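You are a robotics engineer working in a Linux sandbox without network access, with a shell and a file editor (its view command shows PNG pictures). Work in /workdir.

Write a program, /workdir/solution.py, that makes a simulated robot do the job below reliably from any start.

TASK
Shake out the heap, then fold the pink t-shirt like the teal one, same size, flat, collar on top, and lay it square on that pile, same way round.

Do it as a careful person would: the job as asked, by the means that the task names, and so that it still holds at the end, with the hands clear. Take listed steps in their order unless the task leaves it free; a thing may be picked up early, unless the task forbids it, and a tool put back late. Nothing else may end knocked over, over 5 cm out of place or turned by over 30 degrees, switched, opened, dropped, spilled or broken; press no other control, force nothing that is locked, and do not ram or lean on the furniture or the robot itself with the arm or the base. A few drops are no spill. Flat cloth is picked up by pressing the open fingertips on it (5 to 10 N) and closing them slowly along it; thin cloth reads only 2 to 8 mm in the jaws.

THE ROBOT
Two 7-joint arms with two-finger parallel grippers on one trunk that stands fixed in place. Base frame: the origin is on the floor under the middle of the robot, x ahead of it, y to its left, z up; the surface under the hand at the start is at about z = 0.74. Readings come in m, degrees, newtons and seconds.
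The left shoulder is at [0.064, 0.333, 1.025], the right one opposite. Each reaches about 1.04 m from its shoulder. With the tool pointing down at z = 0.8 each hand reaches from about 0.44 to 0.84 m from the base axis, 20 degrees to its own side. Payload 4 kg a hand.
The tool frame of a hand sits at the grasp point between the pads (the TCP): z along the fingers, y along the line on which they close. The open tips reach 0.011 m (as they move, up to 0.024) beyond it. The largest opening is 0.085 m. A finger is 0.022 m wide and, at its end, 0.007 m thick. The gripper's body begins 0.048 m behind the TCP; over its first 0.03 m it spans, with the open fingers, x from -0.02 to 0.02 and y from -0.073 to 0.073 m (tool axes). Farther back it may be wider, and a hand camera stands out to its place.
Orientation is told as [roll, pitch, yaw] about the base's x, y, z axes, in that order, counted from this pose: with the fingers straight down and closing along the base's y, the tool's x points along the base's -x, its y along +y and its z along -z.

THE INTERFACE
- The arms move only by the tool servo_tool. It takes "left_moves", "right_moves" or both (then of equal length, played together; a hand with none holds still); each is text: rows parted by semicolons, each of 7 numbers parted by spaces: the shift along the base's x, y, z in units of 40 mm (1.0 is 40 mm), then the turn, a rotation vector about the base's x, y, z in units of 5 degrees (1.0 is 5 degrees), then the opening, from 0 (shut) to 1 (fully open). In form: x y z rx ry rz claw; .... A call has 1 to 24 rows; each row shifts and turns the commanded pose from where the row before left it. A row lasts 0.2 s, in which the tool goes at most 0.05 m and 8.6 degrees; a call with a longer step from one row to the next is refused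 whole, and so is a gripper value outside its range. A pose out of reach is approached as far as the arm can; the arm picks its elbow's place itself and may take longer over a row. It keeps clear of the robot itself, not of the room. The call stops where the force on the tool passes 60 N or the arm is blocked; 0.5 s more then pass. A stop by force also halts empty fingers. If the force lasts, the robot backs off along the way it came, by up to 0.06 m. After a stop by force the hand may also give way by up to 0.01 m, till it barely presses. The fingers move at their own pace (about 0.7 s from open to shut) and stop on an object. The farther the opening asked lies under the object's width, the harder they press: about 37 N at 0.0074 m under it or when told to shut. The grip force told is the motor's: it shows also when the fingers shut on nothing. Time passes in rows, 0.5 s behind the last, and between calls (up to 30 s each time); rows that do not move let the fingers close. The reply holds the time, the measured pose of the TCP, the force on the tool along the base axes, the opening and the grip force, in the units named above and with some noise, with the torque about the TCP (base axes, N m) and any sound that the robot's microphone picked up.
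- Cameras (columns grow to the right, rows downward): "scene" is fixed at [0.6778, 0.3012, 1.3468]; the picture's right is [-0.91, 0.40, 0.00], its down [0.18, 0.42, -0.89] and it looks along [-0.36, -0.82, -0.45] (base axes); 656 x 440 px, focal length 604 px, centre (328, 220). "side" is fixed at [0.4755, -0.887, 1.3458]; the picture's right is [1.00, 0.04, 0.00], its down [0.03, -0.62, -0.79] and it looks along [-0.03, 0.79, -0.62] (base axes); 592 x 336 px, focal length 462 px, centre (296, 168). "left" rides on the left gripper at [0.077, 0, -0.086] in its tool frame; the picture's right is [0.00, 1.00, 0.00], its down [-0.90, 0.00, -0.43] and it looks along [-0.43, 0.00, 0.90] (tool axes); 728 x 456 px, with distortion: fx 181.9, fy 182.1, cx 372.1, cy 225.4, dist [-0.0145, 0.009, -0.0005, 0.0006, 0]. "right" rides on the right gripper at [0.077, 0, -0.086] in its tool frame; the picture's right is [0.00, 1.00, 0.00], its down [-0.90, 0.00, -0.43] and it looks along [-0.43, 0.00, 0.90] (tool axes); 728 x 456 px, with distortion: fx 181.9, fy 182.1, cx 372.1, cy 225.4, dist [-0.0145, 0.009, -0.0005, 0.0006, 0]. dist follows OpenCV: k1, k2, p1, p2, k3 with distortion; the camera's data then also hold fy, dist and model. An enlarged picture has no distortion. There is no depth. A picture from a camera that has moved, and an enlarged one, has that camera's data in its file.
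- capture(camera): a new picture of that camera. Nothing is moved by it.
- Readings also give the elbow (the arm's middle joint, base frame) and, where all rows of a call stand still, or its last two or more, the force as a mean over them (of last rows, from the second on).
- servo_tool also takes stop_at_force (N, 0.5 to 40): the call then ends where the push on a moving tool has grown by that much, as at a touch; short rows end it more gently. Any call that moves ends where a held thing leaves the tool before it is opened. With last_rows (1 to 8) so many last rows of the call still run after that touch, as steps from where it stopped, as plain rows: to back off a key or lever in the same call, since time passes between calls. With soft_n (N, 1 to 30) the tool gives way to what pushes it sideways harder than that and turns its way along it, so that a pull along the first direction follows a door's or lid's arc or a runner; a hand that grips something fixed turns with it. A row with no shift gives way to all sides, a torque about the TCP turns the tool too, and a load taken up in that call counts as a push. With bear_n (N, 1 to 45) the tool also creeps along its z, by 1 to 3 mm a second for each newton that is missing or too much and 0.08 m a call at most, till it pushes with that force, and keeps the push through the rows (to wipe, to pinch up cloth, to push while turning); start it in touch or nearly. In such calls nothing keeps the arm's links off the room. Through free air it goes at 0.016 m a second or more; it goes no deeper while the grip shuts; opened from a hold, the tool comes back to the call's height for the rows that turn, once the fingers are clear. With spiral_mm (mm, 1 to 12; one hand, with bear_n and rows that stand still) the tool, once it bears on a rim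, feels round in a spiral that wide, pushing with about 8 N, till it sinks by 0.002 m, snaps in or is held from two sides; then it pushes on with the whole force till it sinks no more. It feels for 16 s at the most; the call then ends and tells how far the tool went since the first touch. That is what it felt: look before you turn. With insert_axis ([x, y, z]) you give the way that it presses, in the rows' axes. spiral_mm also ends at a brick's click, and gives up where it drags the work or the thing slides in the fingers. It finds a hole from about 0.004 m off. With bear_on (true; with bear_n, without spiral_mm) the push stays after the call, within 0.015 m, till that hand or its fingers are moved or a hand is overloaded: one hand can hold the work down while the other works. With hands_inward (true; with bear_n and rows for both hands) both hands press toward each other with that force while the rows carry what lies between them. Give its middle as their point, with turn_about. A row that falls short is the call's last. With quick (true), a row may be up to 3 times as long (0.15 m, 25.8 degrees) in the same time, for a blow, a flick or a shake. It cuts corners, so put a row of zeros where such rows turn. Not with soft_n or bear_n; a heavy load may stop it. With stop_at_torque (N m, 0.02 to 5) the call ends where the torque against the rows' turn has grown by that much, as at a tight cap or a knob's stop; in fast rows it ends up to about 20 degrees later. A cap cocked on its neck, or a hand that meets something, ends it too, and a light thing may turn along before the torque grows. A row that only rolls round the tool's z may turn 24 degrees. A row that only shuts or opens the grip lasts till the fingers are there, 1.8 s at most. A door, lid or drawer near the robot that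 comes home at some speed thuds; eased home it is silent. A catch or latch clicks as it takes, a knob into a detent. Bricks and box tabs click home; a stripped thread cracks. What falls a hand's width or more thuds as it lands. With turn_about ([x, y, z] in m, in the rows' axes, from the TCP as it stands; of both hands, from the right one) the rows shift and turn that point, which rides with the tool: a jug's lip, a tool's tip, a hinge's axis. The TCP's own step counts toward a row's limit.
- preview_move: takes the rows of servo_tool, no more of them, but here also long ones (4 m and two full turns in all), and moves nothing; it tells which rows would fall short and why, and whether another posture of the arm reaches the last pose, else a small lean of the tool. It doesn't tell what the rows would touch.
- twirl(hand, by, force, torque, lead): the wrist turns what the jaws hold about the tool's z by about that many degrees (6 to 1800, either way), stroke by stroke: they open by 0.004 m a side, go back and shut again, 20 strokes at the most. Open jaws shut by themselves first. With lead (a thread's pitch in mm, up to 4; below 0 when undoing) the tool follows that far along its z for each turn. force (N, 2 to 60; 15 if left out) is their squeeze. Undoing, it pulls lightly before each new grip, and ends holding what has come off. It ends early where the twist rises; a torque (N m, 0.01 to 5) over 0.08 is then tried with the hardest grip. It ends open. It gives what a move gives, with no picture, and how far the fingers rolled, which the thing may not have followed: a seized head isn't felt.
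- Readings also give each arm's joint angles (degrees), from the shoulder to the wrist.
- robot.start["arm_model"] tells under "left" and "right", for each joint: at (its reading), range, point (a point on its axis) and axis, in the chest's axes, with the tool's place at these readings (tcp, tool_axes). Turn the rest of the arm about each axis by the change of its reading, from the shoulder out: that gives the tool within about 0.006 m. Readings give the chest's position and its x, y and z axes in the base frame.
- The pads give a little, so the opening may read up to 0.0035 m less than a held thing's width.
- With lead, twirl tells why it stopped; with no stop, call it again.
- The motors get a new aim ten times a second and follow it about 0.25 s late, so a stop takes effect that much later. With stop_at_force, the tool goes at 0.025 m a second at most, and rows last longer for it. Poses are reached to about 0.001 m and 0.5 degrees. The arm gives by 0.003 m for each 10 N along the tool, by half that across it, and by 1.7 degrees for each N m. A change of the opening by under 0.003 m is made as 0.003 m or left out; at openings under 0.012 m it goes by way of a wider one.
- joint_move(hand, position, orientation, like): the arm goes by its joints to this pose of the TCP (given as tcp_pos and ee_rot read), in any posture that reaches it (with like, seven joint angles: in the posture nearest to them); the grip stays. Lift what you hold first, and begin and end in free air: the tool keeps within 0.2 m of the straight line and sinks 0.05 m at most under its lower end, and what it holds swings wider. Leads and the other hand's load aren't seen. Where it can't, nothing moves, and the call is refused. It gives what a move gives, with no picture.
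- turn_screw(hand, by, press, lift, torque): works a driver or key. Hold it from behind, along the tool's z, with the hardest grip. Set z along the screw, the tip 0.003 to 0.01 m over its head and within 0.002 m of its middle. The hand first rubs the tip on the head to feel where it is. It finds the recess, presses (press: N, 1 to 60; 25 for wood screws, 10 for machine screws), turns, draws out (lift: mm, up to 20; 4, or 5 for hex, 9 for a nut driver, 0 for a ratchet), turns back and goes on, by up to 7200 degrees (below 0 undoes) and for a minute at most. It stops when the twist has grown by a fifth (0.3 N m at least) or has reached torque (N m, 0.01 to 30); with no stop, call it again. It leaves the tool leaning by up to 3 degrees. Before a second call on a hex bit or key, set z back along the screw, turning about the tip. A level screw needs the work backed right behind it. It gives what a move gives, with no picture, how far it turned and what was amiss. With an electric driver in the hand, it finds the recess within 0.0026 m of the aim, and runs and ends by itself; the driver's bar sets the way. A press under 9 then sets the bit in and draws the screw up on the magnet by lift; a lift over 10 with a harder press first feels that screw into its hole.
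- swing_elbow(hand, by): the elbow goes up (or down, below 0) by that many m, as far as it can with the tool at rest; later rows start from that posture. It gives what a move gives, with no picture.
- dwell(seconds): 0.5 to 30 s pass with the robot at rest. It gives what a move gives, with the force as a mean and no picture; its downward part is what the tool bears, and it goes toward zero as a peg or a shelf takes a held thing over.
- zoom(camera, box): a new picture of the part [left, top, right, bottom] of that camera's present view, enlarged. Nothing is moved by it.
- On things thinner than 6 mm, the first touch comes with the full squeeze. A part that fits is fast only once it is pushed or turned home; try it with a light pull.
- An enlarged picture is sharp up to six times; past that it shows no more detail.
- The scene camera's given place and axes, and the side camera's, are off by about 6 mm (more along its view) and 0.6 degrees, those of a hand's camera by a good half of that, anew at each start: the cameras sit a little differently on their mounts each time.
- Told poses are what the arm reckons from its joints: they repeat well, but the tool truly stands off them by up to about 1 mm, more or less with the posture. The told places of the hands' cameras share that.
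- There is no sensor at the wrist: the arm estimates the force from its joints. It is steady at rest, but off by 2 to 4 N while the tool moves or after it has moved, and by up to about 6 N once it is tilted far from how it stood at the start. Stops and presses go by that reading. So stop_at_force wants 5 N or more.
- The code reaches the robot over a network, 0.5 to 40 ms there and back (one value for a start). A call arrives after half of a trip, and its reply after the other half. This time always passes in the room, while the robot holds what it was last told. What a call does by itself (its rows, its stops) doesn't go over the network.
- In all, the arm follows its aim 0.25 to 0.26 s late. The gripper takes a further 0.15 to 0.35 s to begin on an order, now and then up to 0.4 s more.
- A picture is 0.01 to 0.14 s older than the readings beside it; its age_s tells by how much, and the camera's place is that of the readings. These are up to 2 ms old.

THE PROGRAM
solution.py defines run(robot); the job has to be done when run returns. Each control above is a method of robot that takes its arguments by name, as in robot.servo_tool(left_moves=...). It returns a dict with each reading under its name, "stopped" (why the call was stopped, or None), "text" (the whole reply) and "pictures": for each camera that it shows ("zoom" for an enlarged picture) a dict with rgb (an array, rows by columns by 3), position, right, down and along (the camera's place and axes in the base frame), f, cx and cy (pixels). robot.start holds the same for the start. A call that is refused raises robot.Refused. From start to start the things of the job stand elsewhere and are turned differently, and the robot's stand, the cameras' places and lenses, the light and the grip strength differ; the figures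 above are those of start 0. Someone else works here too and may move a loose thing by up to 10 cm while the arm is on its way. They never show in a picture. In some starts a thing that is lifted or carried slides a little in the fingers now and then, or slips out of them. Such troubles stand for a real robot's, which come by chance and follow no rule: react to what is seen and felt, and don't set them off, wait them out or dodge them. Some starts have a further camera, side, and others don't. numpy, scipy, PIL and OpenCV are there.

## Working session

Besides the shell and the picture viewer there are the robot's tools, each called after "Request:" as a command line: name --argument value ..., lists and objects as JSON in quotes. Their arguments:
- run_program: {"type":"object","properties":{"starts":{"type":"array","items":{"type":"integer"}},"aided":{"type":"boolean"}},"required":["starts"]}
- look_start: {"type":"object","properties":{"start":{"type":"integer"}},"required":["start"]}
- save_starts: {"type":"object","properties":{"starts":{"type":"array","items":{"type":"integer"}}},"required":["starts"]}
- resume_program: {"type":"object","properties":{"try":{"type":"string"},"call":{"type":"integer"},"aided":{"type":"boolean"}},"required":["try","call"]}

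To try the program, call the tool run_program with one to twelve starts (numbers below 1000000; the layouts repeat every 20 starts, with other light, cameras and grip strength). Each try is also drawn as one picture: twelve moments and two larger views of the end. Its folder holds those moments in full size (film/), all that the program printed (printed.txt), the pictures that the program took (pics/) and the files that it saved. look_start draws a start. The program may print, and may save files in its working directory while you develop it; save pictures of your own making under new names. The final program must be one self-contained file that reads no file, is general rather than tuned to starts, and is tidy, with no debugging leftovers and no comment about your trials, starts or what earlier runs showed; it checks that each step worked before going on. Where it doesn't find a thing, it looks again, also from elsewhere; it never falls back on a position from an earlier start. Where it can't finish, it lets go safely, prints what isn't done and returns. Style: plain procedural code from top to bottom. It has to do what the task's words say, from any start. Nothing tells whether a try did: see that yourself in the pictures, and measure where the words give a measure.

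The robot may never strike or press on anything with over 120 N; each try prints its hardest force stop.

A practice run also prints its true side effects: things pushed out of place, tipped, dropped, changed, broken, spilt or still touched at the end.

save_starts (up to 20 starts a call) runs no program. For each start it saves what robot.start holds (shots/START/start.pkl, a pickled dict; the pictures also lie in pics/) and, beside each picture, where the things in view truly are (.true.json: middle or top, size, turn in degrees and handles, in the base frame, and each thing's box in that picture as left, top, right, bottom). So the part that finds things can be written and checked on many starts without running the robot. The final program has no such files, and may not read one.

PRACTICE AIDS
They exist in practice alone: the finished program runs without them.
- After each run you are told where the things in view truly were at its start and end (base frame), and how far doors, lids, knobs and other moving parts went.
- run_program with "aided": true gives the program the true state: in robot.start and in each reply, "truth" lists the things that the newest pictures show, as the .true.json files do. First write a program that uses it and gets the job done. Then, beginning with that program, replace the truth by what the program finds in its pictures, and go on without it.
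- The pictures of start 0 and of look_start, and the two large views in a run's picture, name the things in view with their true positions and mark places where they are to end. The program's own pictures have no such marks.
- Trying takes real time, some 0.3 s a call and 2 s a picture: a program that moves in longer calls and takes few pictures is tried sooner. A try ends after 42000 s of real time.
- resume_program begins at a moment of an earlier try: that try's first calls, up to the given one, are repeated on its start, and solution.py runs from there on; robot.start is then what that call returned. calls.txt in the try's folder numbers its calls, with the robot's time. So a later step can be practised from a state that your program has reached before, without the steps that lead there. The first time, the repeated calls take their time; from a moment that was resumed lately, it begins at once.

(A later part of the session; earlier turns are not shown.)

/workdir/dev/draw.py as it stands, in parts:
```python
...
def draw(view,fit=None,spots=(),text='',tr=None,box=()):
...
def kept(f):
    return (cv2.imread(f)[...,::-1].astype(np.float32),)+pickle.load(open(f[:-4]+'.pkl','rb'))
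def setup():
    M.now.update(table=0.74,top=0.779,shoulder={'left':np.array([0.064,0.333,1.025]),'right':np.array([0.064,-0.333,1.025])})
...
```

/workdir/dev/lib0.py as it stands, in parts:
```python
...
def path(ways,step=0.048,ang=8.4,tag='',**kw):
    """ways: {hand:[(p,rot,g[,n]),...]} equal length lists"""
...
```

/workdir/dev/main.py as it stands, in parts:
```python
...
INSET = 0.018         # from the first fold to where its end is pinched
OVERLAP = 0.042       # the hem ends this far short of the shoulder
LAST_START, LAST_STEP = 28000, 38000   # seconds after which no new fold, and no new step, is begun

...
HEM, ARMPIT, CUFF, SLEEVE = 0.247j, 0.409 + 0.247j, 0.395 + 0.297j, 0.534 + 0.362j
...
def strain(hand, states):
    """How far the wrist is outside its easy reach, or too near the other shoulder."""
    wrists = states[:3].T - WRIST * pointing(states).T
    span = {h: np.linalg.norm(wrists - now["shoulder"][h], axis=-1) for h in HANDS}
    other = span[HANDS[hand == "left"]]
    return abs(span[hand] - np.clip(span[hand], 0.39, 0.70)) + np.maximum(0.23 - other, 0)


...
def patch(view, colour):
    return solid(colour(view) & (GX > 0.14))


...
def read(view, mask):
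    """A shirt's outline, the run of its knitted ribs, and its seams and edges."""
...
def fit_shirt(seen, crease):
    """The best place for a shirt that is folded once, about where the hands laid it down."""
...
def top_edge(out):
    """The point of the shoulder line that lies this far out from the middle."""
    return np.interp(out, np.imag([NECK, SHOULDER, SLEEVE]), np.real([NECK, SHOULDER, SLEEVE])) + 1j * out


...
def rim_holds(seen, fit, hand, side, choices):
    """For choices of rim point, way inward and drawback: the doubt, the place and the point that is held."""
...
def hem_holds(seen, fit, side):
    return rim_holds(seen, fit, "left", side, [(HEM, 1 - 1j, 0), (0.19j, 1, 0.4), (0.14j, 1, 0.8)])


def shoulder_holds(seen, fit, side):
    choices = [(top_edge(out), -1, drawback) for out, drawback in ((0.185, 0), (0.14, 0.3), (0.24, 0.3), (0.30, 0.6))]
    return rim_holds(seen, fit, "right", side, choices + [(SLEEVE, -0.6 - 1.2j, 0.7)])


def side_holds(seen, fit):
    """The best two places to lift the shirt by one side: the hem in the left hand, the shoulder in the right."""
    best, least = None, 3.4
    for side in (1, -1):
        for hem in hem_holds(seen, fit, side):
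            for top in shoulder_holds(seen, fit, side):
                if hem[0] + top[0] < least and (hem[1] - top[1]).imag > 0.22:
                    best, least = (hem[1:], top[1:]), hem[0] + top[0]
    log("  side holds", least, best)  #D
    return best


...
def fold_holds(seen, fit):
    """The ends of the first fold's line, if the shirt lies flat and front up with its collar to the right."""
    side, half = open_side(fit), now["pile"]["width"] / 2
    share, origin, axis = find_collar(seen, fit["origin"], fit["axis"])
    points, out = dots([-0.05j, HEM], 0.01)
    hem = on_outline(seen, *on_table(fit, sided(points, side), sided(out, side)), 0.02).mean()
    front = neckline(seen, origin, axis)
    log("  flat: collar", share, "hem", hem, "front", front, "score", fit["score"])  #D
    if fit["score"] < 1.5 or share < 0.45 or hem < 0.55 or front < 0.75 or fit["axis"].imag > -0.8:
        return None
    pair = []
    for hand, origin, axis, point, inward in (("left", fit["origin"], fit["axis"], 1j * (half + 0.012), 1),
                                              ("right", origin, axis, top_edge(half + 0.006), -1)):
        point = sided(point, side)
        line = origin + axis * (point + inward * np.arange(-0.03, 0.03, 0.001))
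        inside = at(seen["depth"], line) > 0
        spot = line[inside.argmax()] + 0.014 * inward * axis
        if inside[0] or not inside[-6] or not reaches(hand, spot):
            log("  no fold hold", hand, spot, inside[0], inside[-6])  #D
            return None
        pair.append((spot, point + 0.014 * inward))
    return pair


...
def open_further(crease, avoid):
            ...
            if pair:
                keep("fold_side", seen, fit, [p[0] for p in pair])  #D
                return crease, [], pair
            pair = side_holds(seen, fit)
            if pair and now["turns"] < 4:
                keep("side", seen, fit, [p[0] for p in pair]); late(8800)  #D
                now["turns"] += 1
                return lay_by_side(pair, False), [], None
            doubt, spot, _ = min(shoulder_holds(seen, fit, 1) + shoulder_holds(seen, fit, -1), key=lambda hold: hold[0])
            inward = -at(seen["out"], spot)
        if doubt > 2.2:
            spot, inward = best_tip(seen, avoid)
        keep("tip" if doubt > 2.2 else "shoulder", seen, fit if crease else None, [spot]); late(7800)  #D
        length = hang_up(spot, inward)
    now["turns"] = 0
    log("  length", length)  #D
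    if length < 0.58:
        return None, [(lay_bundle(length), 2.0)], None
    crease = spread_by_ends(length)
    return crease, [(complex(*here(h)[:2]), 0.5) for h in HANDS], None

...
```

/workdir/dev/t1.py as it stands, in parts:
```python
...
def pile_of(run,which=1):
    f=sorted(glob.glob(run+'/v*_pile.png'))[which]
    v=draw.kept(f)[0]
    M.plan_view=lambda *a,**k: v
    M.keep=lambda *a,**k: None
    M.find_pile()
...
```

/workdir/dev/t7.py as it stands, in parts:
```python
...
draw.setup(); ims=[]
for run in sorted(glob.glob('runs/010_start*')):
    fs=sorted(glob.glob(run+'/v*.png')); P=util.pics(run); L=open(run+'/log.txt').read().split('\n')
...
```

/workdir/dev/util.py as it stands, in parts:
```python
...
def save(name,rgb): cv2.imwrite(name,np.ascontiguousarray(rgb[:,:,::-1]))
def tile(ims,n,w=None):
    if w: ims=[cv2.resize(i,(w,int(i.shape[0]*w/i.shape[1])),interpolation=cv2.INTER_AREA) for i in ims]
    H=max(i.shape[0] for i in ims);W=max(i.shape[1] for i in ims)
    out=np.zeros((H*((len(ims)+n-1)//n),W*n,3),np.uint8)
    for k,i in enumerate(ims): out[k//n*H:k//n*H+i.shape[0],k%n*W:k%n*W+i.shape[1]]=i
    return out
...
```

```bash
cd /workdir; python3 - <<'E'
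import re
s=open('dev/main.py').read()
def rep(a,b,n=1):
    global s
    assert s.count(a)==n,(a,s.count(a))
    s=s.replace(a,b)
def cut(a,b,new):
    global s
    i,j=s.index(a),s.index(b); assert i<j
    s=s[:i]+new+s[j:]
rep('''OVERLAP = 0.042       # the hem ends this far short of the shoulder
''','')
rep('np.clip(span[hand], 0.39, 0.70)','np.clip(span[hand], 0.28, 0.70)')
rep('return rim_holds(seen, fit, "left", side, [(HEM','return rim_holds(seen, fit, "right", side, [(HEM')
rep('return rim_holds(seen, fit, "right", side, choices','return rim_holds(seen, fit, "left", side, choices')
rep('the hem in the left hand, the shoulder in the right','the shoulder in the left hand, the hem in the right')
rep('''(hem[1] - top[1]).imag > 0.22:
                    best, least = (hem[1:], top[1:]), hem[0] + top[0]''','''(top[1] - hem[1]).imag > 0.22:
                    best, least = (top[1:], hem[1:]), hem[0] + top[0]''')
rep('with its collar to the right','with its collar to the left')
rep('fit["axis"].imag > -0.8','fit["axis"].imag < 0.8')
rep('''(("left", fit["origin"], fit["axis"], 1j * (half + 0.012), 1),
                                              ("right", origin, axis, top_edge(half + 0.006), -1)):''','''(("left", origin, axis, top_edge(half + 0.019), -1),
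                                              ("right", fit["origin"], fit["axis"], 1j * (half + 0.027), 1)):''')
rep('''min(shoulder_holds(seen, fit, 1) + shoulder_holds(seen, fit, -1), key''','''min(hem_holds(seen, fit, 1) + hem_holds(seen, fit, -1), key''')
rep('"shoulder", seen, fit if crease','"hem", seen, fit if crease')
open('dev/main.py','w').write(s)
E
cat dev/draw.py dev/t6.py; cat dev/t2.py | head -40; for k in 12 13 14 15 16 17 18 19 20 21 22 23; do echo "== $k: $(ls runs/010_start$k | grep '^v.*png' | sed 's/^v[0-9]*_//; s/.png//' | tr '\n' ' ')"; done
```

```text
import sys,pickle,glob; sys.path.insert(0,'/workdir/dev')
import util,numpy as np,cv2
import main as M
def px(p): return (int(round((p.imag-M.Y0)/M.RES)),int(round((p.real-M.X0)/M.RES)))
def show(a,x0=0.12,x1=0.86,y0=-1.15,y1=-0.1):
    return np.ascontiguousarray(a[int((x0-M.X0)/M.RES):int((x1-M.X0)/M.RES),int((y0-M.Y0)/M.RES):int((y1-M.Y0)/M.RES)][::-1,::-1])
def draw(view,fit=None,spots=(),text='',tr=None,box=()):
    im=np.clip(view,0,255).astype(np.uint8).copy()
    if fit:
        q=M.both_sides(M.dots(M.OUTLINE,0.012)[0]); z=M.on_table(fit,q)[0]; over=M.beside(fit['origin']+fit['axis']*q,fit['fold'])<0
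        for p,o in zip(z,over): cv2.circle(im,px(p),1,(0,160,0) if o else (0,0,255),-1)
    for p in spots: cv2.circle(im,px(p),5,(255,255,0),1)
    if tr and 'own_corners' in tr:
        for p,c in zip(tr['own_corners']+[tr['neck']],[(0,0,0),(0,0,0),(255,255,255),(255,255,255),(0,255,255)]): cv2.drawMarker(im,px(complex(*p[:2])),c,cv2.MARKER_CROSS,7)
    im=show(im,*box)
    for i,s in enumerate(text.split('\n')): cv2.putText(im,s,(3,14+16*i),0,0.48,(0,0,0),1)
    return im
def kept(f):
    return (cv2.imread(f)[...,::-1].astype(np.float32),)+pickle.load(open(f[:-4]+'.pkl','rb'))
def setup():
    M.now.update(table=0.74,top=0.779,shoulder={'left':np.array([0.064,0.333,1.025]),'right':np.array([0.064,-0.333,1.025])})
def sheet(runs,n=5,w=None,skip=('pile',),only=None):
    ims=[]
    for r in runs:
        for f in sorted(glob.glob(r+'/v*.png')):
            tag=f.split('/v')[-1][:-4]
            if any(s in tag for s in skip) or (only and not any(s in tag for s in only)): continue
            v,fit,spots,tr,cr=kept(f)
            ims.append(draw(v,fit,spots,r.split('start')[-1]+' '+tag+(f" {fit['score']:.2f}" if fit else '')+(f" open {tr.get('lies_open')}" if tr else ''),tr,(0.12,0.86,-0.75,0.3) if 'result' in tag else ()))
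    util.save('/workdir/view/a.png',util.tile(ims,n,w))
if __name__=='__main__': sheet(sys.argv[2:],int(sys.argv[1]),380)
import sys,glob,pickle,re; sys.path.insert(0,'/workdir/dev')
import numpy as np, draw, logs
import main as M
for r in sorted(glob.glob(sys.argv[1])):
    fs=sorted(glob.glob(r+'/v*.pkl'))
    for f0,f in zip(fs,fs[1:]):
        if not f.endswith('half.pkl'): continue
        fit,spots,tr,cr=pickle.load(open(f,'rb')); l,rr=spots[:2]; al=M.unit(l-rr); inw=-1j*al
        P=[complex(*p[:2]) for p in tr['own_corners']+[tr['neck']]]
        loc=[((p-l)/inw) for p in P]
        fit0,sp0,tr0,_=pickle.load(open(f0,'rb')); P0=[complex(*p[:2]) for p in tr0['own_corners']+[tr0['neck']]]
        print(r[-7:],'L',np.round(l,3),'ang',round(M.degrees(inw),1),'len',round(abs(l-rr),3),' '.join(f'({z.real:.3f},{z.imag:.3f})' for z in loc),'| hold-neck',round((sp0[1]-P0[4]).real,3),'hold-hemcorner',round(min(abs(sp0[0]-p) for p in P0[:2]),3),'span',round(abs(sp0[0]-sp0[1]),3))
    t=0;out=[]
    for c in logs.calls(r):
        t+=c['real']
        if c['tag'] in('swing','carry','panel','turn'): out.append(f"{c['tag']}:{t}")
    print('     ',' '.join(out))
import sys,glob,pickle,time; sys.path.insert(0,'/workdir/dev')
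import numpy as np, cv2, util, draw, t1
import main as M
draw.setup(); ims=[]
lg=M.log
for run in sorted(glob.glob('runs/009_start*')):
    M.log=lambda *a:None; t1.pile_of(run); M.log=lg
    for f in sorted(glob.glob(run+'/v*.png')):
        tag=f.split('/v')[-1][:-4]
        if not any(k in tag for k in sys.argv[1:]): continue
        v,fit,spots,tr,cr=draw.kept(f); M.now['truth']=[dict(tr,name='pink')] if tr else []
        print('==',f)
        seen=M.read(v,M.patch(v,M.is_pink))
        if 'half' in tag:
            try:
                (l,r),inw=M.near_edge(seen,cr if cr else (np.mean(spots[:2]),1))
            except M.Trouble as e:
                (l,r),inw=M.near_edge(seen,(spots[0],1+0j))
            print(np.round([l,r,inw],3), np.round(spots,3), M.edge_to_collar(seen,l,r,inw))
            ims.append(draw.draw(v,None,[l,r],f[9:-4],tr))
        elif 'result' in tag:
            M.judge(seen); ims.append(draw.draw(v,None,[],f[9:-4],tr,(0.12,0.86,-0.55,0.4)))
        elif cr:
            t=time.time(); fit=M.fit_shirt(seen,cr); print('  score',round(fit['score'],2),round(time.time()-t,1))
            sp=[]
            if fit['score']>0.95:
                p=M.fold_holds(seen,fit); print('  fold',p and np.round(p,3).tolist())
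                q=p or M.side_holds(seen,fit)
                sp=[a[0] for a in q or []]
            ims.append(draw.draw(v,fit,sp,f[9:-4]+f" {fit['score']:.2f} {'FOLD' if sp and p else ''}",tr))
util.save('view/a.png',util.tile(ims,5,380))
== 12: pile pile tip tip side fold_side half side fold_side half hover hover lift result 
== 13: pile pile tip tip shoulder shoulder side fold_side half hover hover lift result 
== 14: pile pile tip tip shoulder side side fold_side half hover hover lift result 
== 15: pile pile tip tip shoulder tip tip side tip 
== 16: pile pile tip tip shoulder side fold_side half hover hover lift 
== 17: pile pile tip tip side side fold_side half hover hover lift result 
== 18: pile pile tip tip tip shoulder side fold_side half hover hover tip 
== 19: pile pile tip tip side side fold_side half hover hover lift tip 
== 20: pile pile tip tip tip side side fold_side half hover hover lift result 
== 21: pile pile tip side side side side shoulder side side fold_side half shoulder 
== 22: pile pile tip side shoulder side fold_side half hover hover lift result 
== 23: pile pile tip shoulder side side fold_side half hover hover lift result 
```

```bash
cd /workdir; python3 dev/t6.py 'runs/010_start*' | grep start; cat dev/t1.py | head -20; cat > dev/t8.py <<'E'
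import sys,glob,pickle,time; sys.path.insert(0,'/workdir/dev')
import numpy as np, cv2, util, draw, t1
import main as M
draw.setup(); ims=[]
M.log=lambda *a:None
for run in sorted(glob.glob('runs/010_start*')+glob.glob('runs/009_start*')):
    t1.pile_of(run)
    for f in sorted(glob.glob(run+'/v*.png')):
        v,fit,spots,tr,cr=draw.kept(f)
        if not fit or not tr or 'own_corners' not in tr or 'fold' not in fit: continue
        hem=np.mean(tr['own_corners'][:2],0)
        if tr['neck'][1]<hem[1]-0.2: continue
        seen=M.read(v,M.patch(v,M.is_pink))
        if not cr: continue
        fit=M.fit_shirt(seen,cr)
        q=M.side_holds(seen,fit) if fit['score']>0.95 else None
        sp=[a[0] for a in q or []]
        print(f,round(fit['score'],2),q and np.round([a[1] for a in q],2), [np.round([h[0] for h in M.shoulder_holds(seen,fit,s)],1) for s in (1,-1)],[np.round([h[0] for h in M.hem_holds(seen,fit,s)],1) for s in (1,-1)])
        ims.append(draw.draw(v,fit,sp,f[5:-4]+f" {fit['score']:.2f}",tr))
util.save('view/a.png',util.tile(ims,4,450))
E
python3 dev/t8.py
```

```text
start12 L (0.392-0.236j) ang 0.9 len 0.672 (0.068,-0.002) (0.369,-0.009) (0.360,-0.565) (0.181,-0.541) (0.105,-0.669) | hold-neck 0.146 hold-hemcorner 0.074 span 0.596
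start12 L (0.384-0.242j) ang -0.6 len 0.672 (0.087,-0.008) (0.371,-0.016) (0.389,-0.555) (0.197,-0.546) (0.131,-0.681) | hold-neck 0.149 hold-hemcorner 0.096 span 0.622
start13 L (0.394-0.303j) ang -2.8 len 0.655 (0.069,-0.014) (0.362,-0.061) (0.335,-0.531) (0.201,-0.537) (0.130,-0.660) | hold-neck 0.151 hold-hemcorner 0.09 span 0.608
start14 L (0.367-0.306j) ang -0.3 len 0.67 (0.091,-0.006) (0.357,-0.001) (0.384,-0.544) (0.214,-0.554) (0.132,-0.673) | hold-neck 0.144 hold-hemcorner 0.09 span 0.631
start16 L (0.39-0.238j) ang 1.1 len 0.668 (0.056,-0.001) (0.370,-0.007) (0.331,-0.546) (0.180,-0.557) (0.122,-0.666) | hold-neck 0.156 hold-hemcorner 0.074 span 0.615
start17 L (0.383-0.238j) ang 1.0 len 0.658 (0.087,-0.000) (0.356,0.000) (0.352,-0.538) (0.182,-0.557) (0.139,-0.669) | hold-neck 0.16 hold-hemcorner 0.059 span 0.613
start18 L (0.362-0.294j) ang 1.0 len 0.63 (0.050,-0.031) (0.340,0.024) (0.356,-0.534) (0.190,-0.515) (0.129,-0.637) | hold-neck 0.151 hold-hemcorner 0.033 span 0.573
start19 L (0.382-0.236j) ang 0.0 len 0.682 (0.075,-0.010) (0.359,-0.022) (0.401,-0.563) (0.202,-0.564) (0.122,-0.685) | hold-neck 0.148 hold-hemcorner 0.089 span 0.627
start20 L (0.409-0.249j) ang -2.4 len 0.649 (0.054,0.001) (0.332,0.012) (0.321,-0.542) (0.193,-0.545) (0.139,-0.656) | hold-neck 0.149 hold-hemcorner 0.087 span 0.618
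start21 L (0.43-0.249j) ang -2.8 len 0.643 (0.131,-0.044) (0.237,-0.050) (0.373,-0.467) (0.183,-0.573) (0.113,-0.644) | hold-neck 0.155 hold-hemcorner 0.049 span 0.589
start22 L (0.319-0.352j) ang 0.5 len 0.654 (0.061,-0.004) (0.372,-0.004) (0.358,-0.541) (0.192,-0.553) (0.127,-0.669) | hold-neck 0.152 hold-hemcorner 0.07 span 0.611
start23 L (0.385-0.242j) ang 0.7 len 0.664 (0.076,-0.003) (0.371,-0.007) (0.387,-0.546) (0.183,-0.562) (0.127,-0.671) | hold-neck 0.151 hold-hemcorner 0.084 span 0.611
import sys,glob,pickle,time; sys.path.insert(0,'/workdir/dev')
import numpy as np, cv2, util, draw
import main as M
M.log=lambda *a: print(*[np.round(v,3) if isinstance(v,(float,complex)) else v for v in a])
def pile_of(run,which=1):
    f=sorted(glob.glob(run+'/v*_pile.png'))[which]
    v=draw.kept(f)[0]
    M.plan_view=lambda *a,**k: v
    M.keep=lambda *a,**k: None
    M.find_pile()
if __name__=='__main__':
  draw.setup()
  for run in sorted(glob.glob('runs/009_start*')):
    print('=====',run)
    pile_of(run)
    for l in open(run+'/log.txt'):
        if l.startswith('  pile'): print('   old',l.strip()[:260]); break
runs/009_start0/v04_tip.png 0.74 None [array([9. , 3.9, 9.3, 9.6, 9.7]), array([6. , 7.7, 1.6, 1.7, 3.1])] [array([1.7, 3. , 2.4]), array([4.8, 6.1, 6.7])]
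runs/009_start0/v05_side.png 1.45 None [array([6.6, 8.5, 5. , 1.8, 2.6]), array([9. , 9.3, 9.3, 9.6, 9.7])] [array([0.1, 0.4, 1. ]), array([0.6, 0.8, 0.9])]
runs/009_start1/v05_side.png 1.56 None [array([6.9, 8.4, 6. , 6.5, 1.7]), array([9. , 9.3, 9.3, 9.6, 9.7])] [array([0.6, 0.8, 1. ]), array([0.1, 0.6, 0.9])]
runs/009_start3/v05_tip.png 0.73 None [array([4.9, 5. , 0.4, 0.7, 0.7]), array([9. , 1.5, 5.3, 5.4, 1.8])] [array([3.1, 2.1, 0.9]), array([3.5, 7.5, 6.6])]
runs/009_start3/v07_side.png 1.47 None [array([5.9, 7.7, 5.6, 2. , 9.7]), array([9. , 9.3, 9.3, 9.6, 9.7])] [array([0.1, 0.4, 0.8]), array([0.6, 0.6, 0.9])]
runs/009_start4/v04_tip.png 0.19 None [array([9. , 9.3, 9.3, 9.6, 9.7]), array([9. , 9.3, 0.6, 0.7, 2. ])] [array([4.6, 4.7, 4.9]), array([4.6, 4.8, 4.4])]
runs/009_start4/v06_tip.png -0.24 None [array([9. , 9.3, 9.3, 9.6, 9.7]), array([6.2, 6.5, 7.9, 7.1, 7.7])] [array([5.7, 4.7, 5.1]), array([7.4, 7.3, 7.9])]
runs/009_start5/v05_side.png 1.68 [0.6 +0.18j 0.02+0.23j] [array([0. , 0.3, 0.5, 9.6, 9.7]), array([0.3, 0.7, 0.4, 1.3, 1.4])] [array([0.7, 1.2, 1.3]), array([8.5, 8.3, 8.6])]
runs/010_start12/v04_tip.png 0.83 None [array([1.3, 6. , 2.3, 1.9, 3.2]), array([9. , 2.7, 9.3, 9.6, 9.7])] [array([0.9, 5.2, 5.5]), array([4. , 3.2, 2.9])]
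runs/010_start13/v04_tip.png 0.52 None [array([9. , 9.3, 9.3, 9.6, 9.7]), array([9. , 9.3, 9.3, 9.6, 9.7])] [array([0.6, 1.5, 6.7]), array([3.4, 3.1, 1.6])]
runs/010_start13/v05_shoulder.png 1.58 None [array([6.4, 8.2, 5.2, 1.8, 2.4]), array([9. , 9.3, 9.3, 9.6, 9.7])] [array([0.4, 0.4, 0.8]), array([0.1, 0.4, 0.8])]
runs/010_start13/v06_shoulder.png 1.75 [0.55+0.3j  0.02+0.14j] [array([5.4, 6.9, 5.2, 1.3, 1.3]), array([9. , 9.3, 9.3, 9.6, 9.7])] [array([1.3, 1.3, 1.5]), array([0.2, 0.4, 1. ])]
runs/010_start14/v05_shoulder.png 1.63 None [array([6.7, 8.6, 5. , 3.6, 3.4]), array([9. , 9.3, 9.3, 9.6, 9.7])] [array([0.2, 0.4, 0.9]), array([1. , 0.7, 0.9])]
runs/010_start15/v04_tip.png 0.27 None [array([6.1, 1.9, 6.3, 9.6, 9.7]), array([9. , 2.4, 9.3, 9.6, 9.7])] [array([4.5, 4.1, 4.1]), array([0.8, 5.1, 5.5])]
runs/010_start15/v05_shoulder.png 1.74 [0.6 +0.18j 0.02+0.23j] [array([0.3, 1.1, 0.5, 0.6, 9.7]), array([0.8, 1. , 1. , 2.5, 3.5])] [array([0.6, 1. , 6. ]), array([0.8, 0.7, 0.9])]
runs/010_start16/v05_shoulder.png 1.7 None [array([6.4, 8.2, 5.2, 0.8, 1.7]), array([9. , 9.3, 9.3, 9.6, 9.7])] [array([0.1, 0.4, 0.9]), array([0.1, 0.5, 0.9])]
runs/010_start18/v06_shoulder.png 1.11 [0.62+0.14j 0.02+0.14j] [array([9. , 0.4, 9.3, 9.6, 9.7]), array([5.1, 6. , 1.6, 1.2, 2.5])] [array([1.4, 1.6, 1.4]), array([5.9, 6.3, 4.1])]
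runs/010_start19/v04_tip.png 0.42 None [array([4.9, 1. , 6.6, 3.6, 4.3]), array([5.8, 6.2, 5.1, 2.9, 4.3])] [array([3. , 2.5, 2.5]), array([2.5, 2. , 1.9])]
runs/010_start20/v04_tip.png 0.42 None [array([0.9, 1.8, 5. , 3.9, 4.7]), array([4.1, 7.2, 9.3, 9.6, 9.7])] [array([2.9, 3.7, 2.4]), array([1.4, 2.1, 1.7])]
runs/010_start20/v05_tip.png 0.44 None [array([5.7, 6.3, 6.8, 7.9, 4.6]), array([4.7, 5.4, 6.8, 7.7, 4.3])] [array([3. , 1.4, 1.3]), array([3.3, 7.3, 6.6])]
runs/010_start23/v04_shoulder.png 1.38 None [array([5.8, 7.7, 6.9, 2.8, 1.3]), array([9. , 9.3, 9.3, 9.6, 9.7])] [array([0.1, 0.6, 1. ]), array([0.9, 0.9, 1.2])]
```

View /workdir/view/a.png

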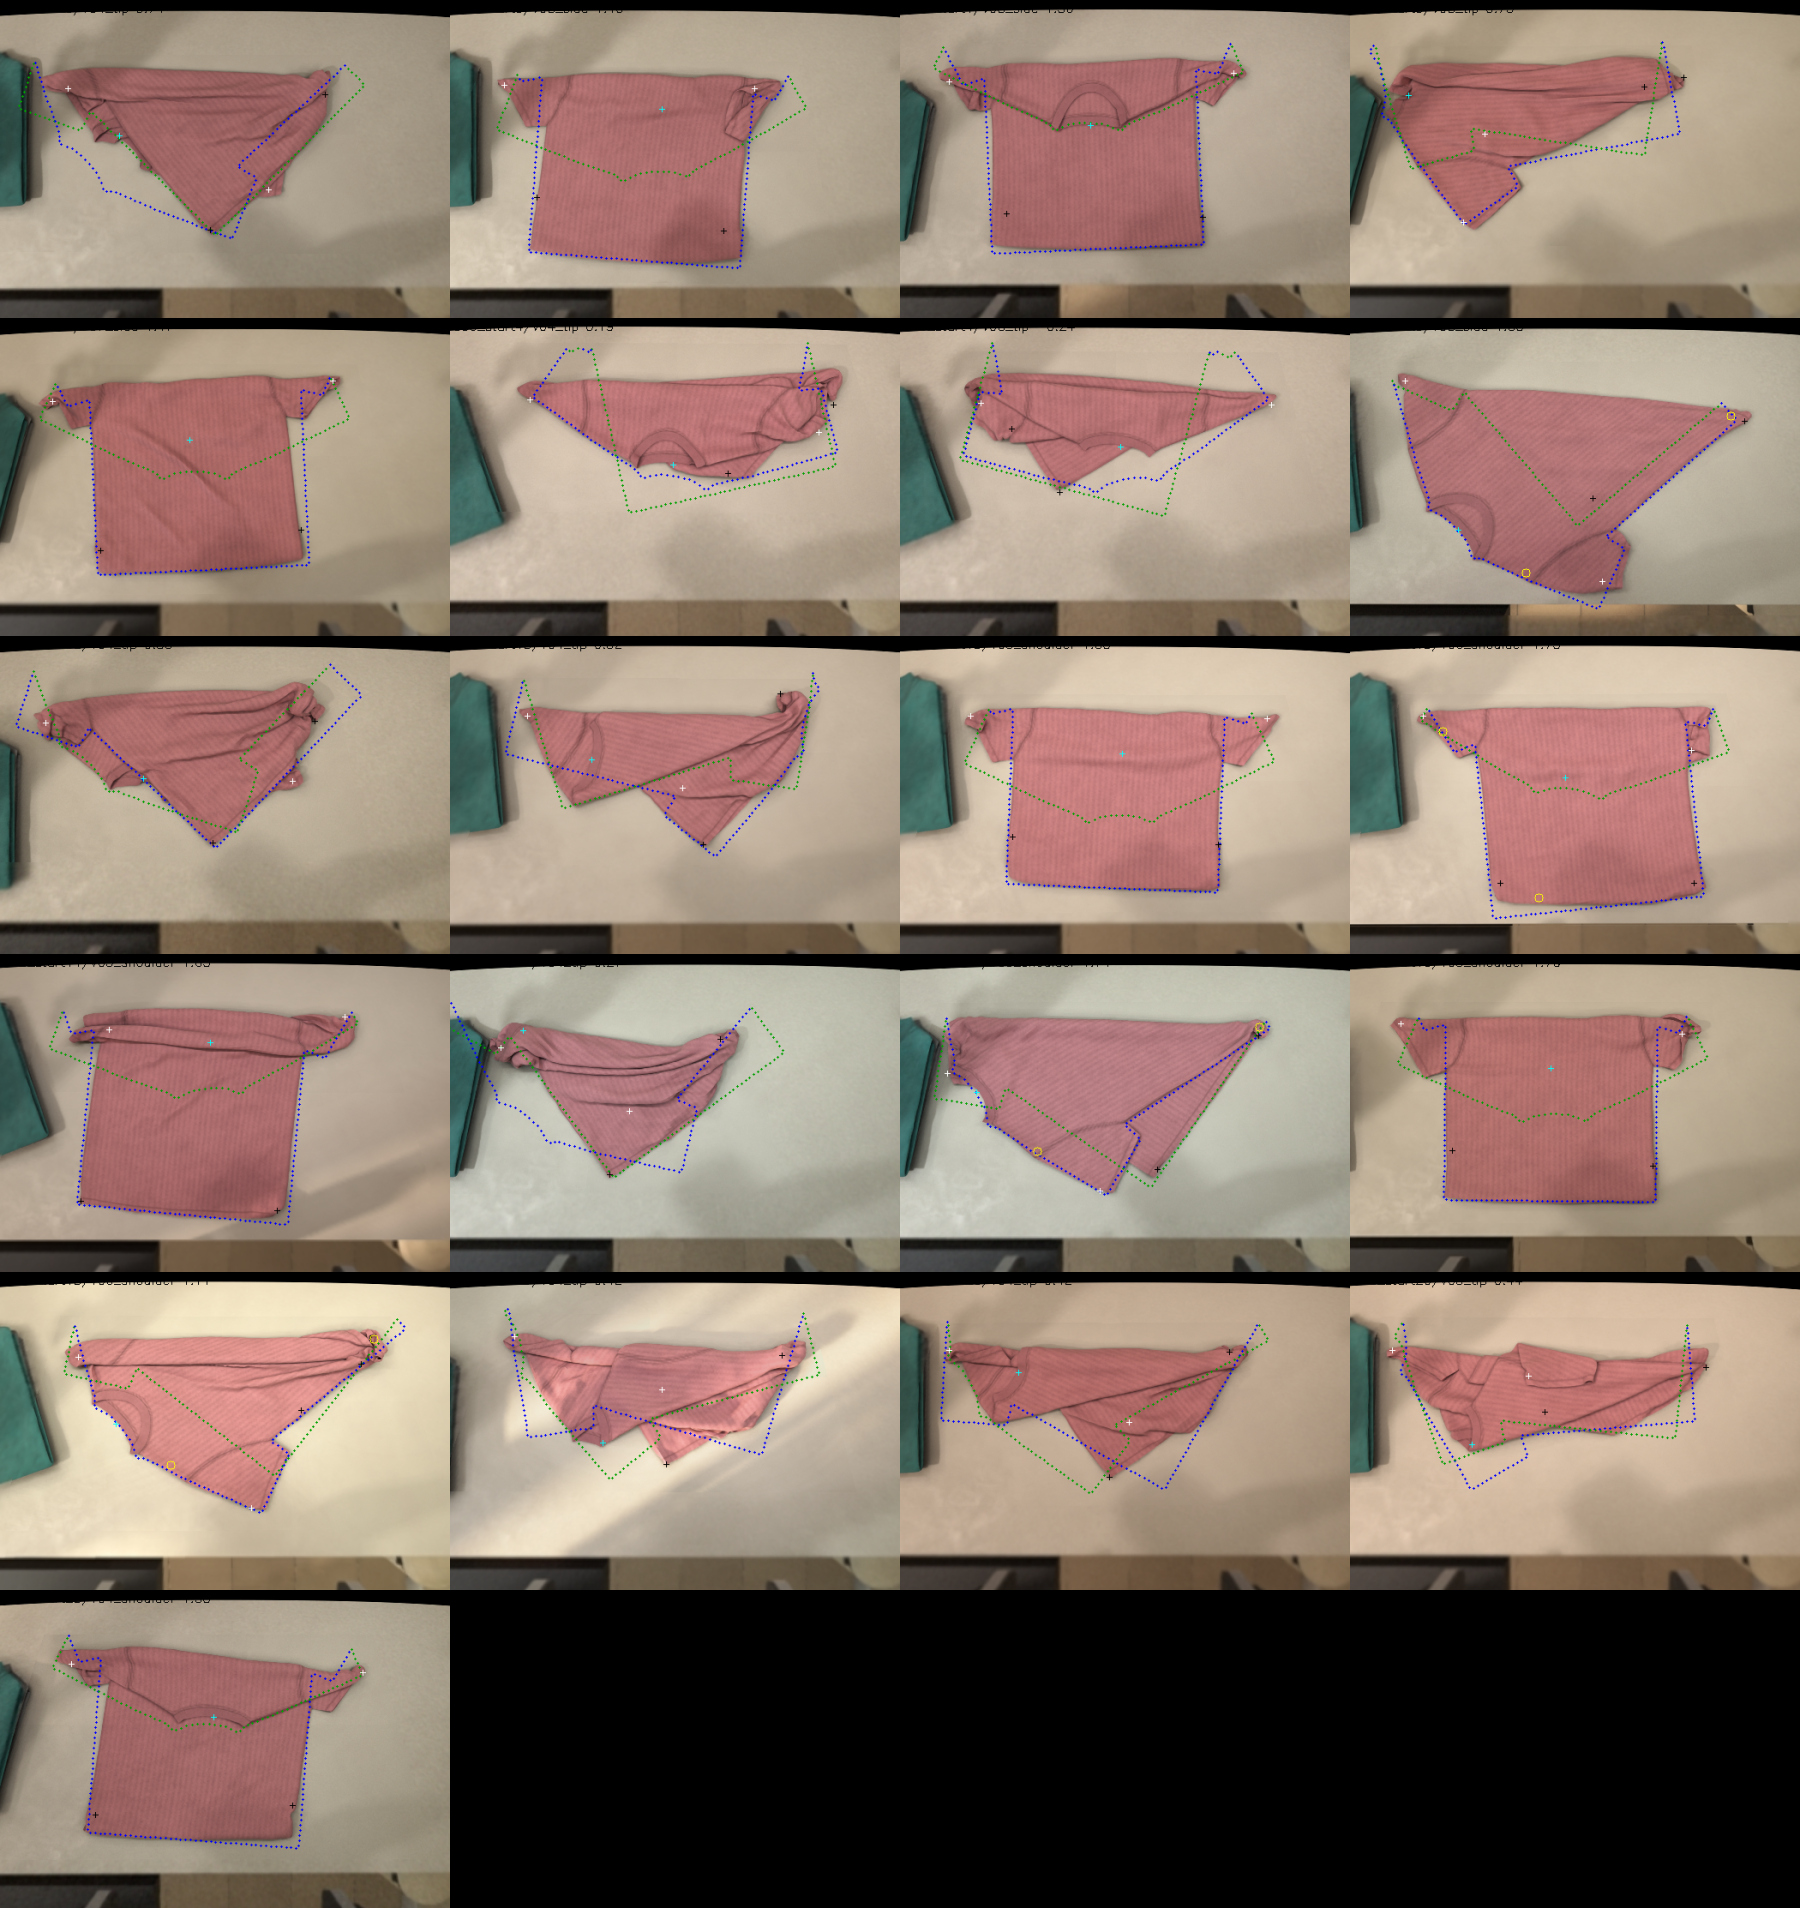

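```bash
cd /workdir; for r in 009_start8 010_start22 010_start16 010_start17 010_start20 010_start12; do echo "== $r"; grep -A2 "^\[panel\|^  lay\|^  package\|^  result" runs/$r/log.txt | grep -v "pic\|^--\|^\[let\|^\[over\|^\[look" | cut -c1-230 | head -24; grep "^  pile" runs/$r/log.txt | tail -1 | cut -c1-200; done; sed -n '/^def lift_package/,/^def inspect/p' dev/main_r2.py
```

```text
== 009_start8
  package 0.343 0.249 collar left False
[lift 9r] real 174 sim 344.2 (+3.8)  
     l:[0.4604, -0.2341, 1.3316] F[0.2, -0.8, -1.0] w0.004 g36.6 q[67, 28, 34, 37, -26, 73, -124] [ 89. -36. -31.] 
  lay {'along': np.float64(-0.026660637418358363), 'held': 0, 'loose': 0} spare 0.0
     l:[0.5681, 0.0375, 1.2963] F[-2.9, 0.1, 0.1] w0.0036 g36.6 q[30, 7, 15, 75, -32, 55, -26] [  5.  29. -45.] 
[panel 9r] real 143 sim 353.5 (+2.7)  
     l:[0.574, 0.0952, 0.8247] F[-0.5, -2.6, 0.1] w0.0036 g37.1 q[4, 45, -12, 91, -24, 39, 1] [  5.   0. -25.] 
     r:[0.3264, 0.0703, 0.8243] F[1.9, -1.2, 0.4] w0.0032 g36.4 q[-91, -62, -113, 83, -46, 79, -15] [  5.  -3. -12.]
  result [-0.022 -0.002 -0.002  0.004] (np.complex128(0.47984564304351807-0.05647885613143444j), np.complex128(0.9981310262663664+0.06111018244835455j), np.float64(0.3584717096096667), np.float64(0.30119112654011726)) {'middle': n
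  lay {'along': np.float64(-0.01652909052259295), 'held': np.float64(0.0024099876885276816), 'loose': np.float64(0.004484459466825241)} spare 0.0
     l:[0.5815, 0.0439, 1.297] F[-2.7, -1.4, 1.2] w0.0072 g28.9 q[-15, 12, -41, 72, -15, 51, -35] [  5.  29. -45.] 
[panel 9r] real 149 sim 390.8 (+3.5)  
     l:[0.5864, 0.0972, 0.8237] F[-0.9, -0.8, 0.3] w0.0072 g28.5 q[-13, 54, -43, 88, 15, 39, -30] [  5.   0. -25.] 
     r:[0.3362, 0.0722, 0.8259] F[2.3, -2.1, 0.5] w0.0051 g24.2 q[38, 52, -38, 82, 34, 71, -79] [  5.  -3. -12.]
  result [-0.01  -0.007  0.017  0.01 ] (np.complex128(0.4895460605621338-0.04661872796714306j), np.complex128(0.9988313978979396+0.04833051383797587j), np.float64(0.3700187532254526), np.float64(0.32900218725985336)) {'middle': np
  lay {'along': np.float64(-0.015167976842175496), 'held': np.float64(-0.014199085571556108), 'loose': np.float64(0.014616022852973948)} spare 0.03
     l:[0.5832, 0.0534, 1.2978] F[-2.1, -2.3, 1.0] w0.0051 g36.4 q[-17, 12, -42, 72, -16, 52, -34] [  5.  29. -45.] 
[panel 8r] real 133 sim 433.4 (+3.4)  
     l:[0.5903, 0.0818, 0.8239] F[-1.8, -1.7, -0.2] w0.0051 g36.7 q[-11, 55, -44, 86, 18, 41, -32] [  5.   0. -25.] 
     r:[0.3373, 0.0561, 0.8258] F[0.9, 1.6, 1.6] w0.0047 g36.7 q[38, 50, -35, 84, 32, 68, -77] [  5.  -3. -12.]
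  result [-0.015  0.09  -0.007  0.001] (np.complex128(0.4380250573158264-0.06220094859600067j), np.complex128(0.996327700411213+0.08562192119449359j), np.float64(0.4686008961590578), np.float64(0.2911768082018234)) {'middle': np.c
  pile (0.489-0.054j) 4.764 0.368 0.289 -0.234 {'name': 'folded teal t-shirt', 'centre': [0.489, -0.046, 0.769], 'size': [0.286, 0.372, 0.02], 'yaw': -86.0, 'tilt': 0, 'foot_top_z': [0.76, 0.779]}
== 010_start22
  package: lower 0.28 upper 0.313 length 0.392 hem off 0.02
     l:[0.2835, -0.292, 0.7907] F[-0.8, 0.0, 1.2] w0.0513 g0.1 q[76, 62, 17, 52, -16, 67, -130] [68.  0.  0.] 
  lay {'along': np.float64(-0.045441116228499584), 'held': np.float64(-0.005), 'loose': np.float64(0.005)}
     l:[0.5707, 0.0112, 1.2811] F[-4.6, 0.8, -2.4] w0.0036 g37.9 q[85, 8, 42, 87, 45, 41, -112] [ 23.  49. -45.] 
[panel 8r] real 177 sim 274.0 (+2.4)  
     l:[0.5676, 0.0564, 0.8222] F[-2.1, 0.6, 0.6] w0.0036 g37.8 q[5, 43, -21, 98, -10, 23, -33] [ 23.   0. -25.] 
     r:[0.3513, -0.0452, 0.8249] F[4.0, 1.0, 2.2] w0.0039 g37.4 q[-89, -60, -104, 103, -49, 70, 22] [ 23.  -3. -12.]
  result [-0.048  0.108  0.009  0.005] out 0.059 -0.021 turn -0.127 collar 0.758 0.003 1.0 creased 0.002 ['it is not square on the pile', 'it is too long or short', 'a part sticks out or is missing'] {'name': 'folded teal t-shirt'
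  follow pile 0.281 0.003j -0.382 [0.552, -0.091, 0.769] -67.0
  pile (0.553-0.093j) 23.405 0.364 0.287 {'name': 'folded teal t-shirt', 'centre': [0.552, -0.091, 0.769], 'size': [0.286, 0.372, 0.02], 'yaw': -67.0, 'tilt': 0, 'foot_top_z': [0.76, 0.779]}
== 010_start16
  package: lower 0.285 upper 0.326 length 0.387 hem off 0.024
     l:[0.3581, -0.1734, 0.7858] F[-0.6, 0.7, 0.1] w0.0512 g0.1 q[65, 52, 12, 74, -12, 54, -120] [69.  0.  0.] 
  lay {'along': np.float64(-0.04034147864564197), 'held': np.float64(-0.005), 'loose': np.float64(0.005)}
     l:[0.578, 0.1521, 1.2847] F[-5.3, -1.5, 0.4] w0.0064 g17.0 q[20, 2, 21, 85, -45, 57, -2] [  1.  36. -45.] 
[panel 8r] real 134 sim 279.4 (+2.2)  
     l:[0.5884, 0.185, 0.8261] F[-5.6, -1.3, -0.1] w0.0061 g16.0 q[1, 45, -1, 88, -33, 51, 20] [  1.   0. -25.] 
     r:[0.3484, 0.1654, 0.825] F[3.6, 2.0, 3.8] w0.0048 g12.3 q[-97, -72, -105, 56, -58, 97, -29] [  1.  -3. -12.]
  pile (0.51+0.051j) 1.193 0.361 0.283 {'name': 'folded teal t-shirt', 'centre': [0.508, 0.05, 0.769], 'size': [0.286, 0.372, 0.02], 'yaw': -89.0, 'tilt': 0, 'foot_top_z': [0.76, 0.779]}
== 010_start17
  package: lower 0.297 upper 0.312 length 0.375 hem off 0.069
     l:[0.3852, -0.2335, 0.7874] F[0.9, 1.1, 1.2] w0.0512 g0.0 q[71, 62, 28, 55, -26, 68, -124] [78.  0.  0.] 
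  lay {'along': np.float64(-0.028727517839728822), 'held': np.float64(6.374070098666418e-05), 'loose': np.float64(-6.374070098666418e-05)}
     l:[0.6564, 0.1228, 1.292] F[-1.1, 3.4, -0.6] w0.0036 g39.8 q[25, 4, 11, 91, -28, 19, -20] [  1.  57. -45.] 
[panel 8r] real 206 sim 267.4 (+2.5)  
     l:[0.6724, 0.1767, 0.8243] F[0.2, 0.5, -0.5] w0.0036 g39.9 q[0, 55, -3, 67, -26, 60, 10] [  1.   0. -25.] 
     r:[0.4176, 0.1665, 0.8257] F[0.2, 0.8, 0.2] w0.0044 g40.2 q[57, 62, 2, 44, 3, 85, -56] [  1.  -3. -12.]
  result [-0.04   0.045  0.017  0.011] out 0.037 -0.023 turn -3.947 collar 0.42 0.024 0.401 creased 0.113 ['it is not square on the pile', 'it is too wide or narrow', 'a part sticks out or is missing', 'the collar is not on top in
  follow pile 0.216 (-0+0j) 0.382 [0.578, 0.038, 0.769] -88.0
  pile (0.576+0.039j) 1.146 0.365 0.287 {'name': 'folded teal t-shirt', 'centre': [0.578, 0.038, 0.769], 'size': [0.286, 0.372, 0.02], 'yaw': -88.0, 'tilt': 0, 'foot_top_z': [0.76, 0.779]}
== 010_start20
  package: lower 0.278 upper 0.308 length 0.394 hem off 0.058
     l:[0.4356, -0.1986, 0.7874] F[-0.1, -0.2, -0.1] w0.0515 g0.1 q[55, 60, 0, 56, 0, 64, -118] [63.  0.  0.] 
  lay {'along': np.float64(-0.04725109978022707), 'held': np.float64(-0.0024965890908439647), 'loose': np.float64(0.0024965890908439647)}
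     l:[0.6317, 0.0769, 1.2837] F[-1.7, -0.1, 1.3] w0.0048 g4.0 q[9, 4, -14, 93, -9, 16, -39] [ -1.  57. -45.] 
[panel 8r] real 75 sim 334.3 (+2.4)  
     l:[0.6488, 0.1174, 0.8246] F[-1.6, -1.6, 0.1] w0.0048 g4.0 q[-6, 57, -29, 70, -1, 53, -8] [ -1.   0. -25.] 
     r:[0.4136, 0.118, 0.8253] F[-0.8, -1.9, 0.6] w0.0067 g16.4 q[53, 56, -2, 59, 6, 77, -58] [ -1.  -3. -12.]
  result [-0.044  0.044  0.012  0.019] out 0.033 -0.042 turn -0.0 collar 0.463 -0.005 0.267 creased 0.065 ['it is not square on the pile', 'it is too wide or narrow', 'a part sticks out or is missing', 'the collar is not on top in
  follow pile 0.25 (-0+0j) 0.382 [0.574, -0.012, 0.769] -91.0
  pile (0.569-0.032j) 1.302 0.359 0.283 {'name': 'folded teal t-shirt', 'centre': [0.568, -0.032, 0.769], 'size': [0.286, 0.372, 0.02], 'yaw': -89.0, 'tilt': 0, 'foot_top_z': [0.76, 0.779]}
== 010_start12
  package: lower 0.286 upper 0.308 length 0.386 hem off 0.045
     l:[0.3878, -0.2259, 0.7858] F[-1.1, -1.7, 1.4] w0.0513 g0.0 q[66, 60, 16, 57, -15, 64, -122] [71.  0.  0.] 
  lay {'along': np.float64(-0.03954102486640709), 'held': np.float64(-0.005), 'loose': np.float64(0.005)}
     l:[0.534, 0.0822, 1.2853] F[-3.9, -0.8, 1.4] w0.0041 g36.4 q[3, 8, -4, 73, -40, 72, -12] [  0.  20. -45.] 
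[panel 8r] real 116 sim 309.7 (+2.3)  
     l:[0.5403, 0.1155, 0.8237] F[-3.5, -2.6, 0.1] w0.0041 g36.5 q[-7, 45, -27, 96, -10, 37, -4] [  0.   0. -25.] 
     r:[0.2969, 0.1105, 0.8263] F[-1.1, -0.3, 1.5] w0.0051 g36.7 q[-91, -59, -121, 77, -42, 79, -30] [  0.  -3. -12.]
  result [-0.058  0.076  0.008  0.008] out 0.044 -0.039 turn -0.637 collar 0.458 0.012 0.434 creased 0.07 ['it is not square on the pile', 'a part sticks out or is missing', 'the collar is not on top in the middle', 'it is creased
  follow pile 0.409 0j 0.0 [0.455, -0.013, 0.769] -90.0
  pile (0.458-0.014j) 0.0 0.36 0.284 {'name': 'folded teal t-shirt', 'centre': [0.455, -0.013, 0.769], 'size': [0.286, 0.372, 0.02], 'yaw': -90.0, 'tilt': 0, 'foot_top_z': [0.76, 0.779]}
def lift_package(hem, inward):
    """Lift the half-folded shirt by its folded edge. Returns the span, and how far its middle lies behind the hands'."""
    seen = look_at_shirt()
    (left, right), inward = near_edge(seen, (hem, inward))
    along = unit(left - right)
    lower = beside(hem, (right, along))
    length = COLLAR.real - lower - 0.004
    spots = [right + (lower - 0.022) * along + 0.014 * inward, right + 0.022 * along + 0.014 * inward]
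    keep("lift", seen, None, [hem, left, right, *spots]); log("  package: lower", lower, "upper", abs(left - right), "length", length, "hem off", beside(hem, (right, inward)))  #D
    if abs(length - now["pile"]["length"] - 0.01) > 0.025:
        raise Trouble("the half fold is in the wrong place")
    heading = degrees(along)
    spots = list(pinch({"left": (spots[0], heading - 12, inward), "right": (spots[1], heading, inward)}, 0.6).values())
    span, centre = abs(spots[0] - spots[1]) + 0.003, np.mean(spots)
    pile, table = now["pile"], now["table"]
    high = table + SLEEVE.imag + pile["width"] / 2 + 0.07
    move(together(hold_edge(centre + 0.05 * inward, along, span, table + 0.15, (0, 0), (-10, 0)),
                  hold_edge(centre + 0.08 * inward, along, span, high, (-30, -30), (-35, 0)),
                  hold_edge(centre + 0.02 * inward, along, span, high - 0.03, (-30, -30), (-35, 0)),
                  hold_edge(centre + 0.09 * inward, along, span, high, (-30, -30), (-35, 0))), 0.1, tag="lift")
    snaps("lifted")  #D
    move(together(hold_edge((centre + pile["middle"]) / 2 + 0.04, unit(along + pile["axis"]), span, high, (-50, -10), (20, 22))), 0.08, tag="turn")
    check_hold(HANDS)
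    follow_pile(0.025)
    return span, 0.031 + span / 2 - length / 2


def lay_on_pile(span, trim):
    """Lay the hanging shirt on the pile in a zigzag: first its loose side, then the front over that."""
    pile, top = now["pile"], now["top"]
    axis, width = pile["axis"], pile["width"]
    across, middle = 1j * axis, pile["middle"] + axis * trim["along"]
    fold, held = trim["loose"] - width / 2, trim["held"] + width / 2
    front = held - fold
    loose = SLEEVE.imag - width / 2
    log("  lay", trim)  #D

    def hold(out, height, leans, tilts):
        return hold_edge(middle + across * out, axis, span, top + height, leans, tilts)

    move(together(hold(fold + loose, front + loose + 0.005, *high_pose()),
                  hold(fold + loose, front + loose, *high_pose())), 0.06, tag="over pile")
    snaps("over pile")  #D
    move(together(hold(fold, front + 0.005, (-30, 15), (30, 0)), hold(fold, front, (-30, 15), (30, 0))), tag="flap")
    snaps("flap")  #D
    move(together(hold(held - 0.016, 0.028, (-25, -12), (0, -3))), tag="panel")
    check_hold(HANDS)
    grips = [complex(*here(h)[:2]) for h in HANDS]
    let_go({h: across for h in HANDS}, 0.45)
    return grips


def inspect():
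```

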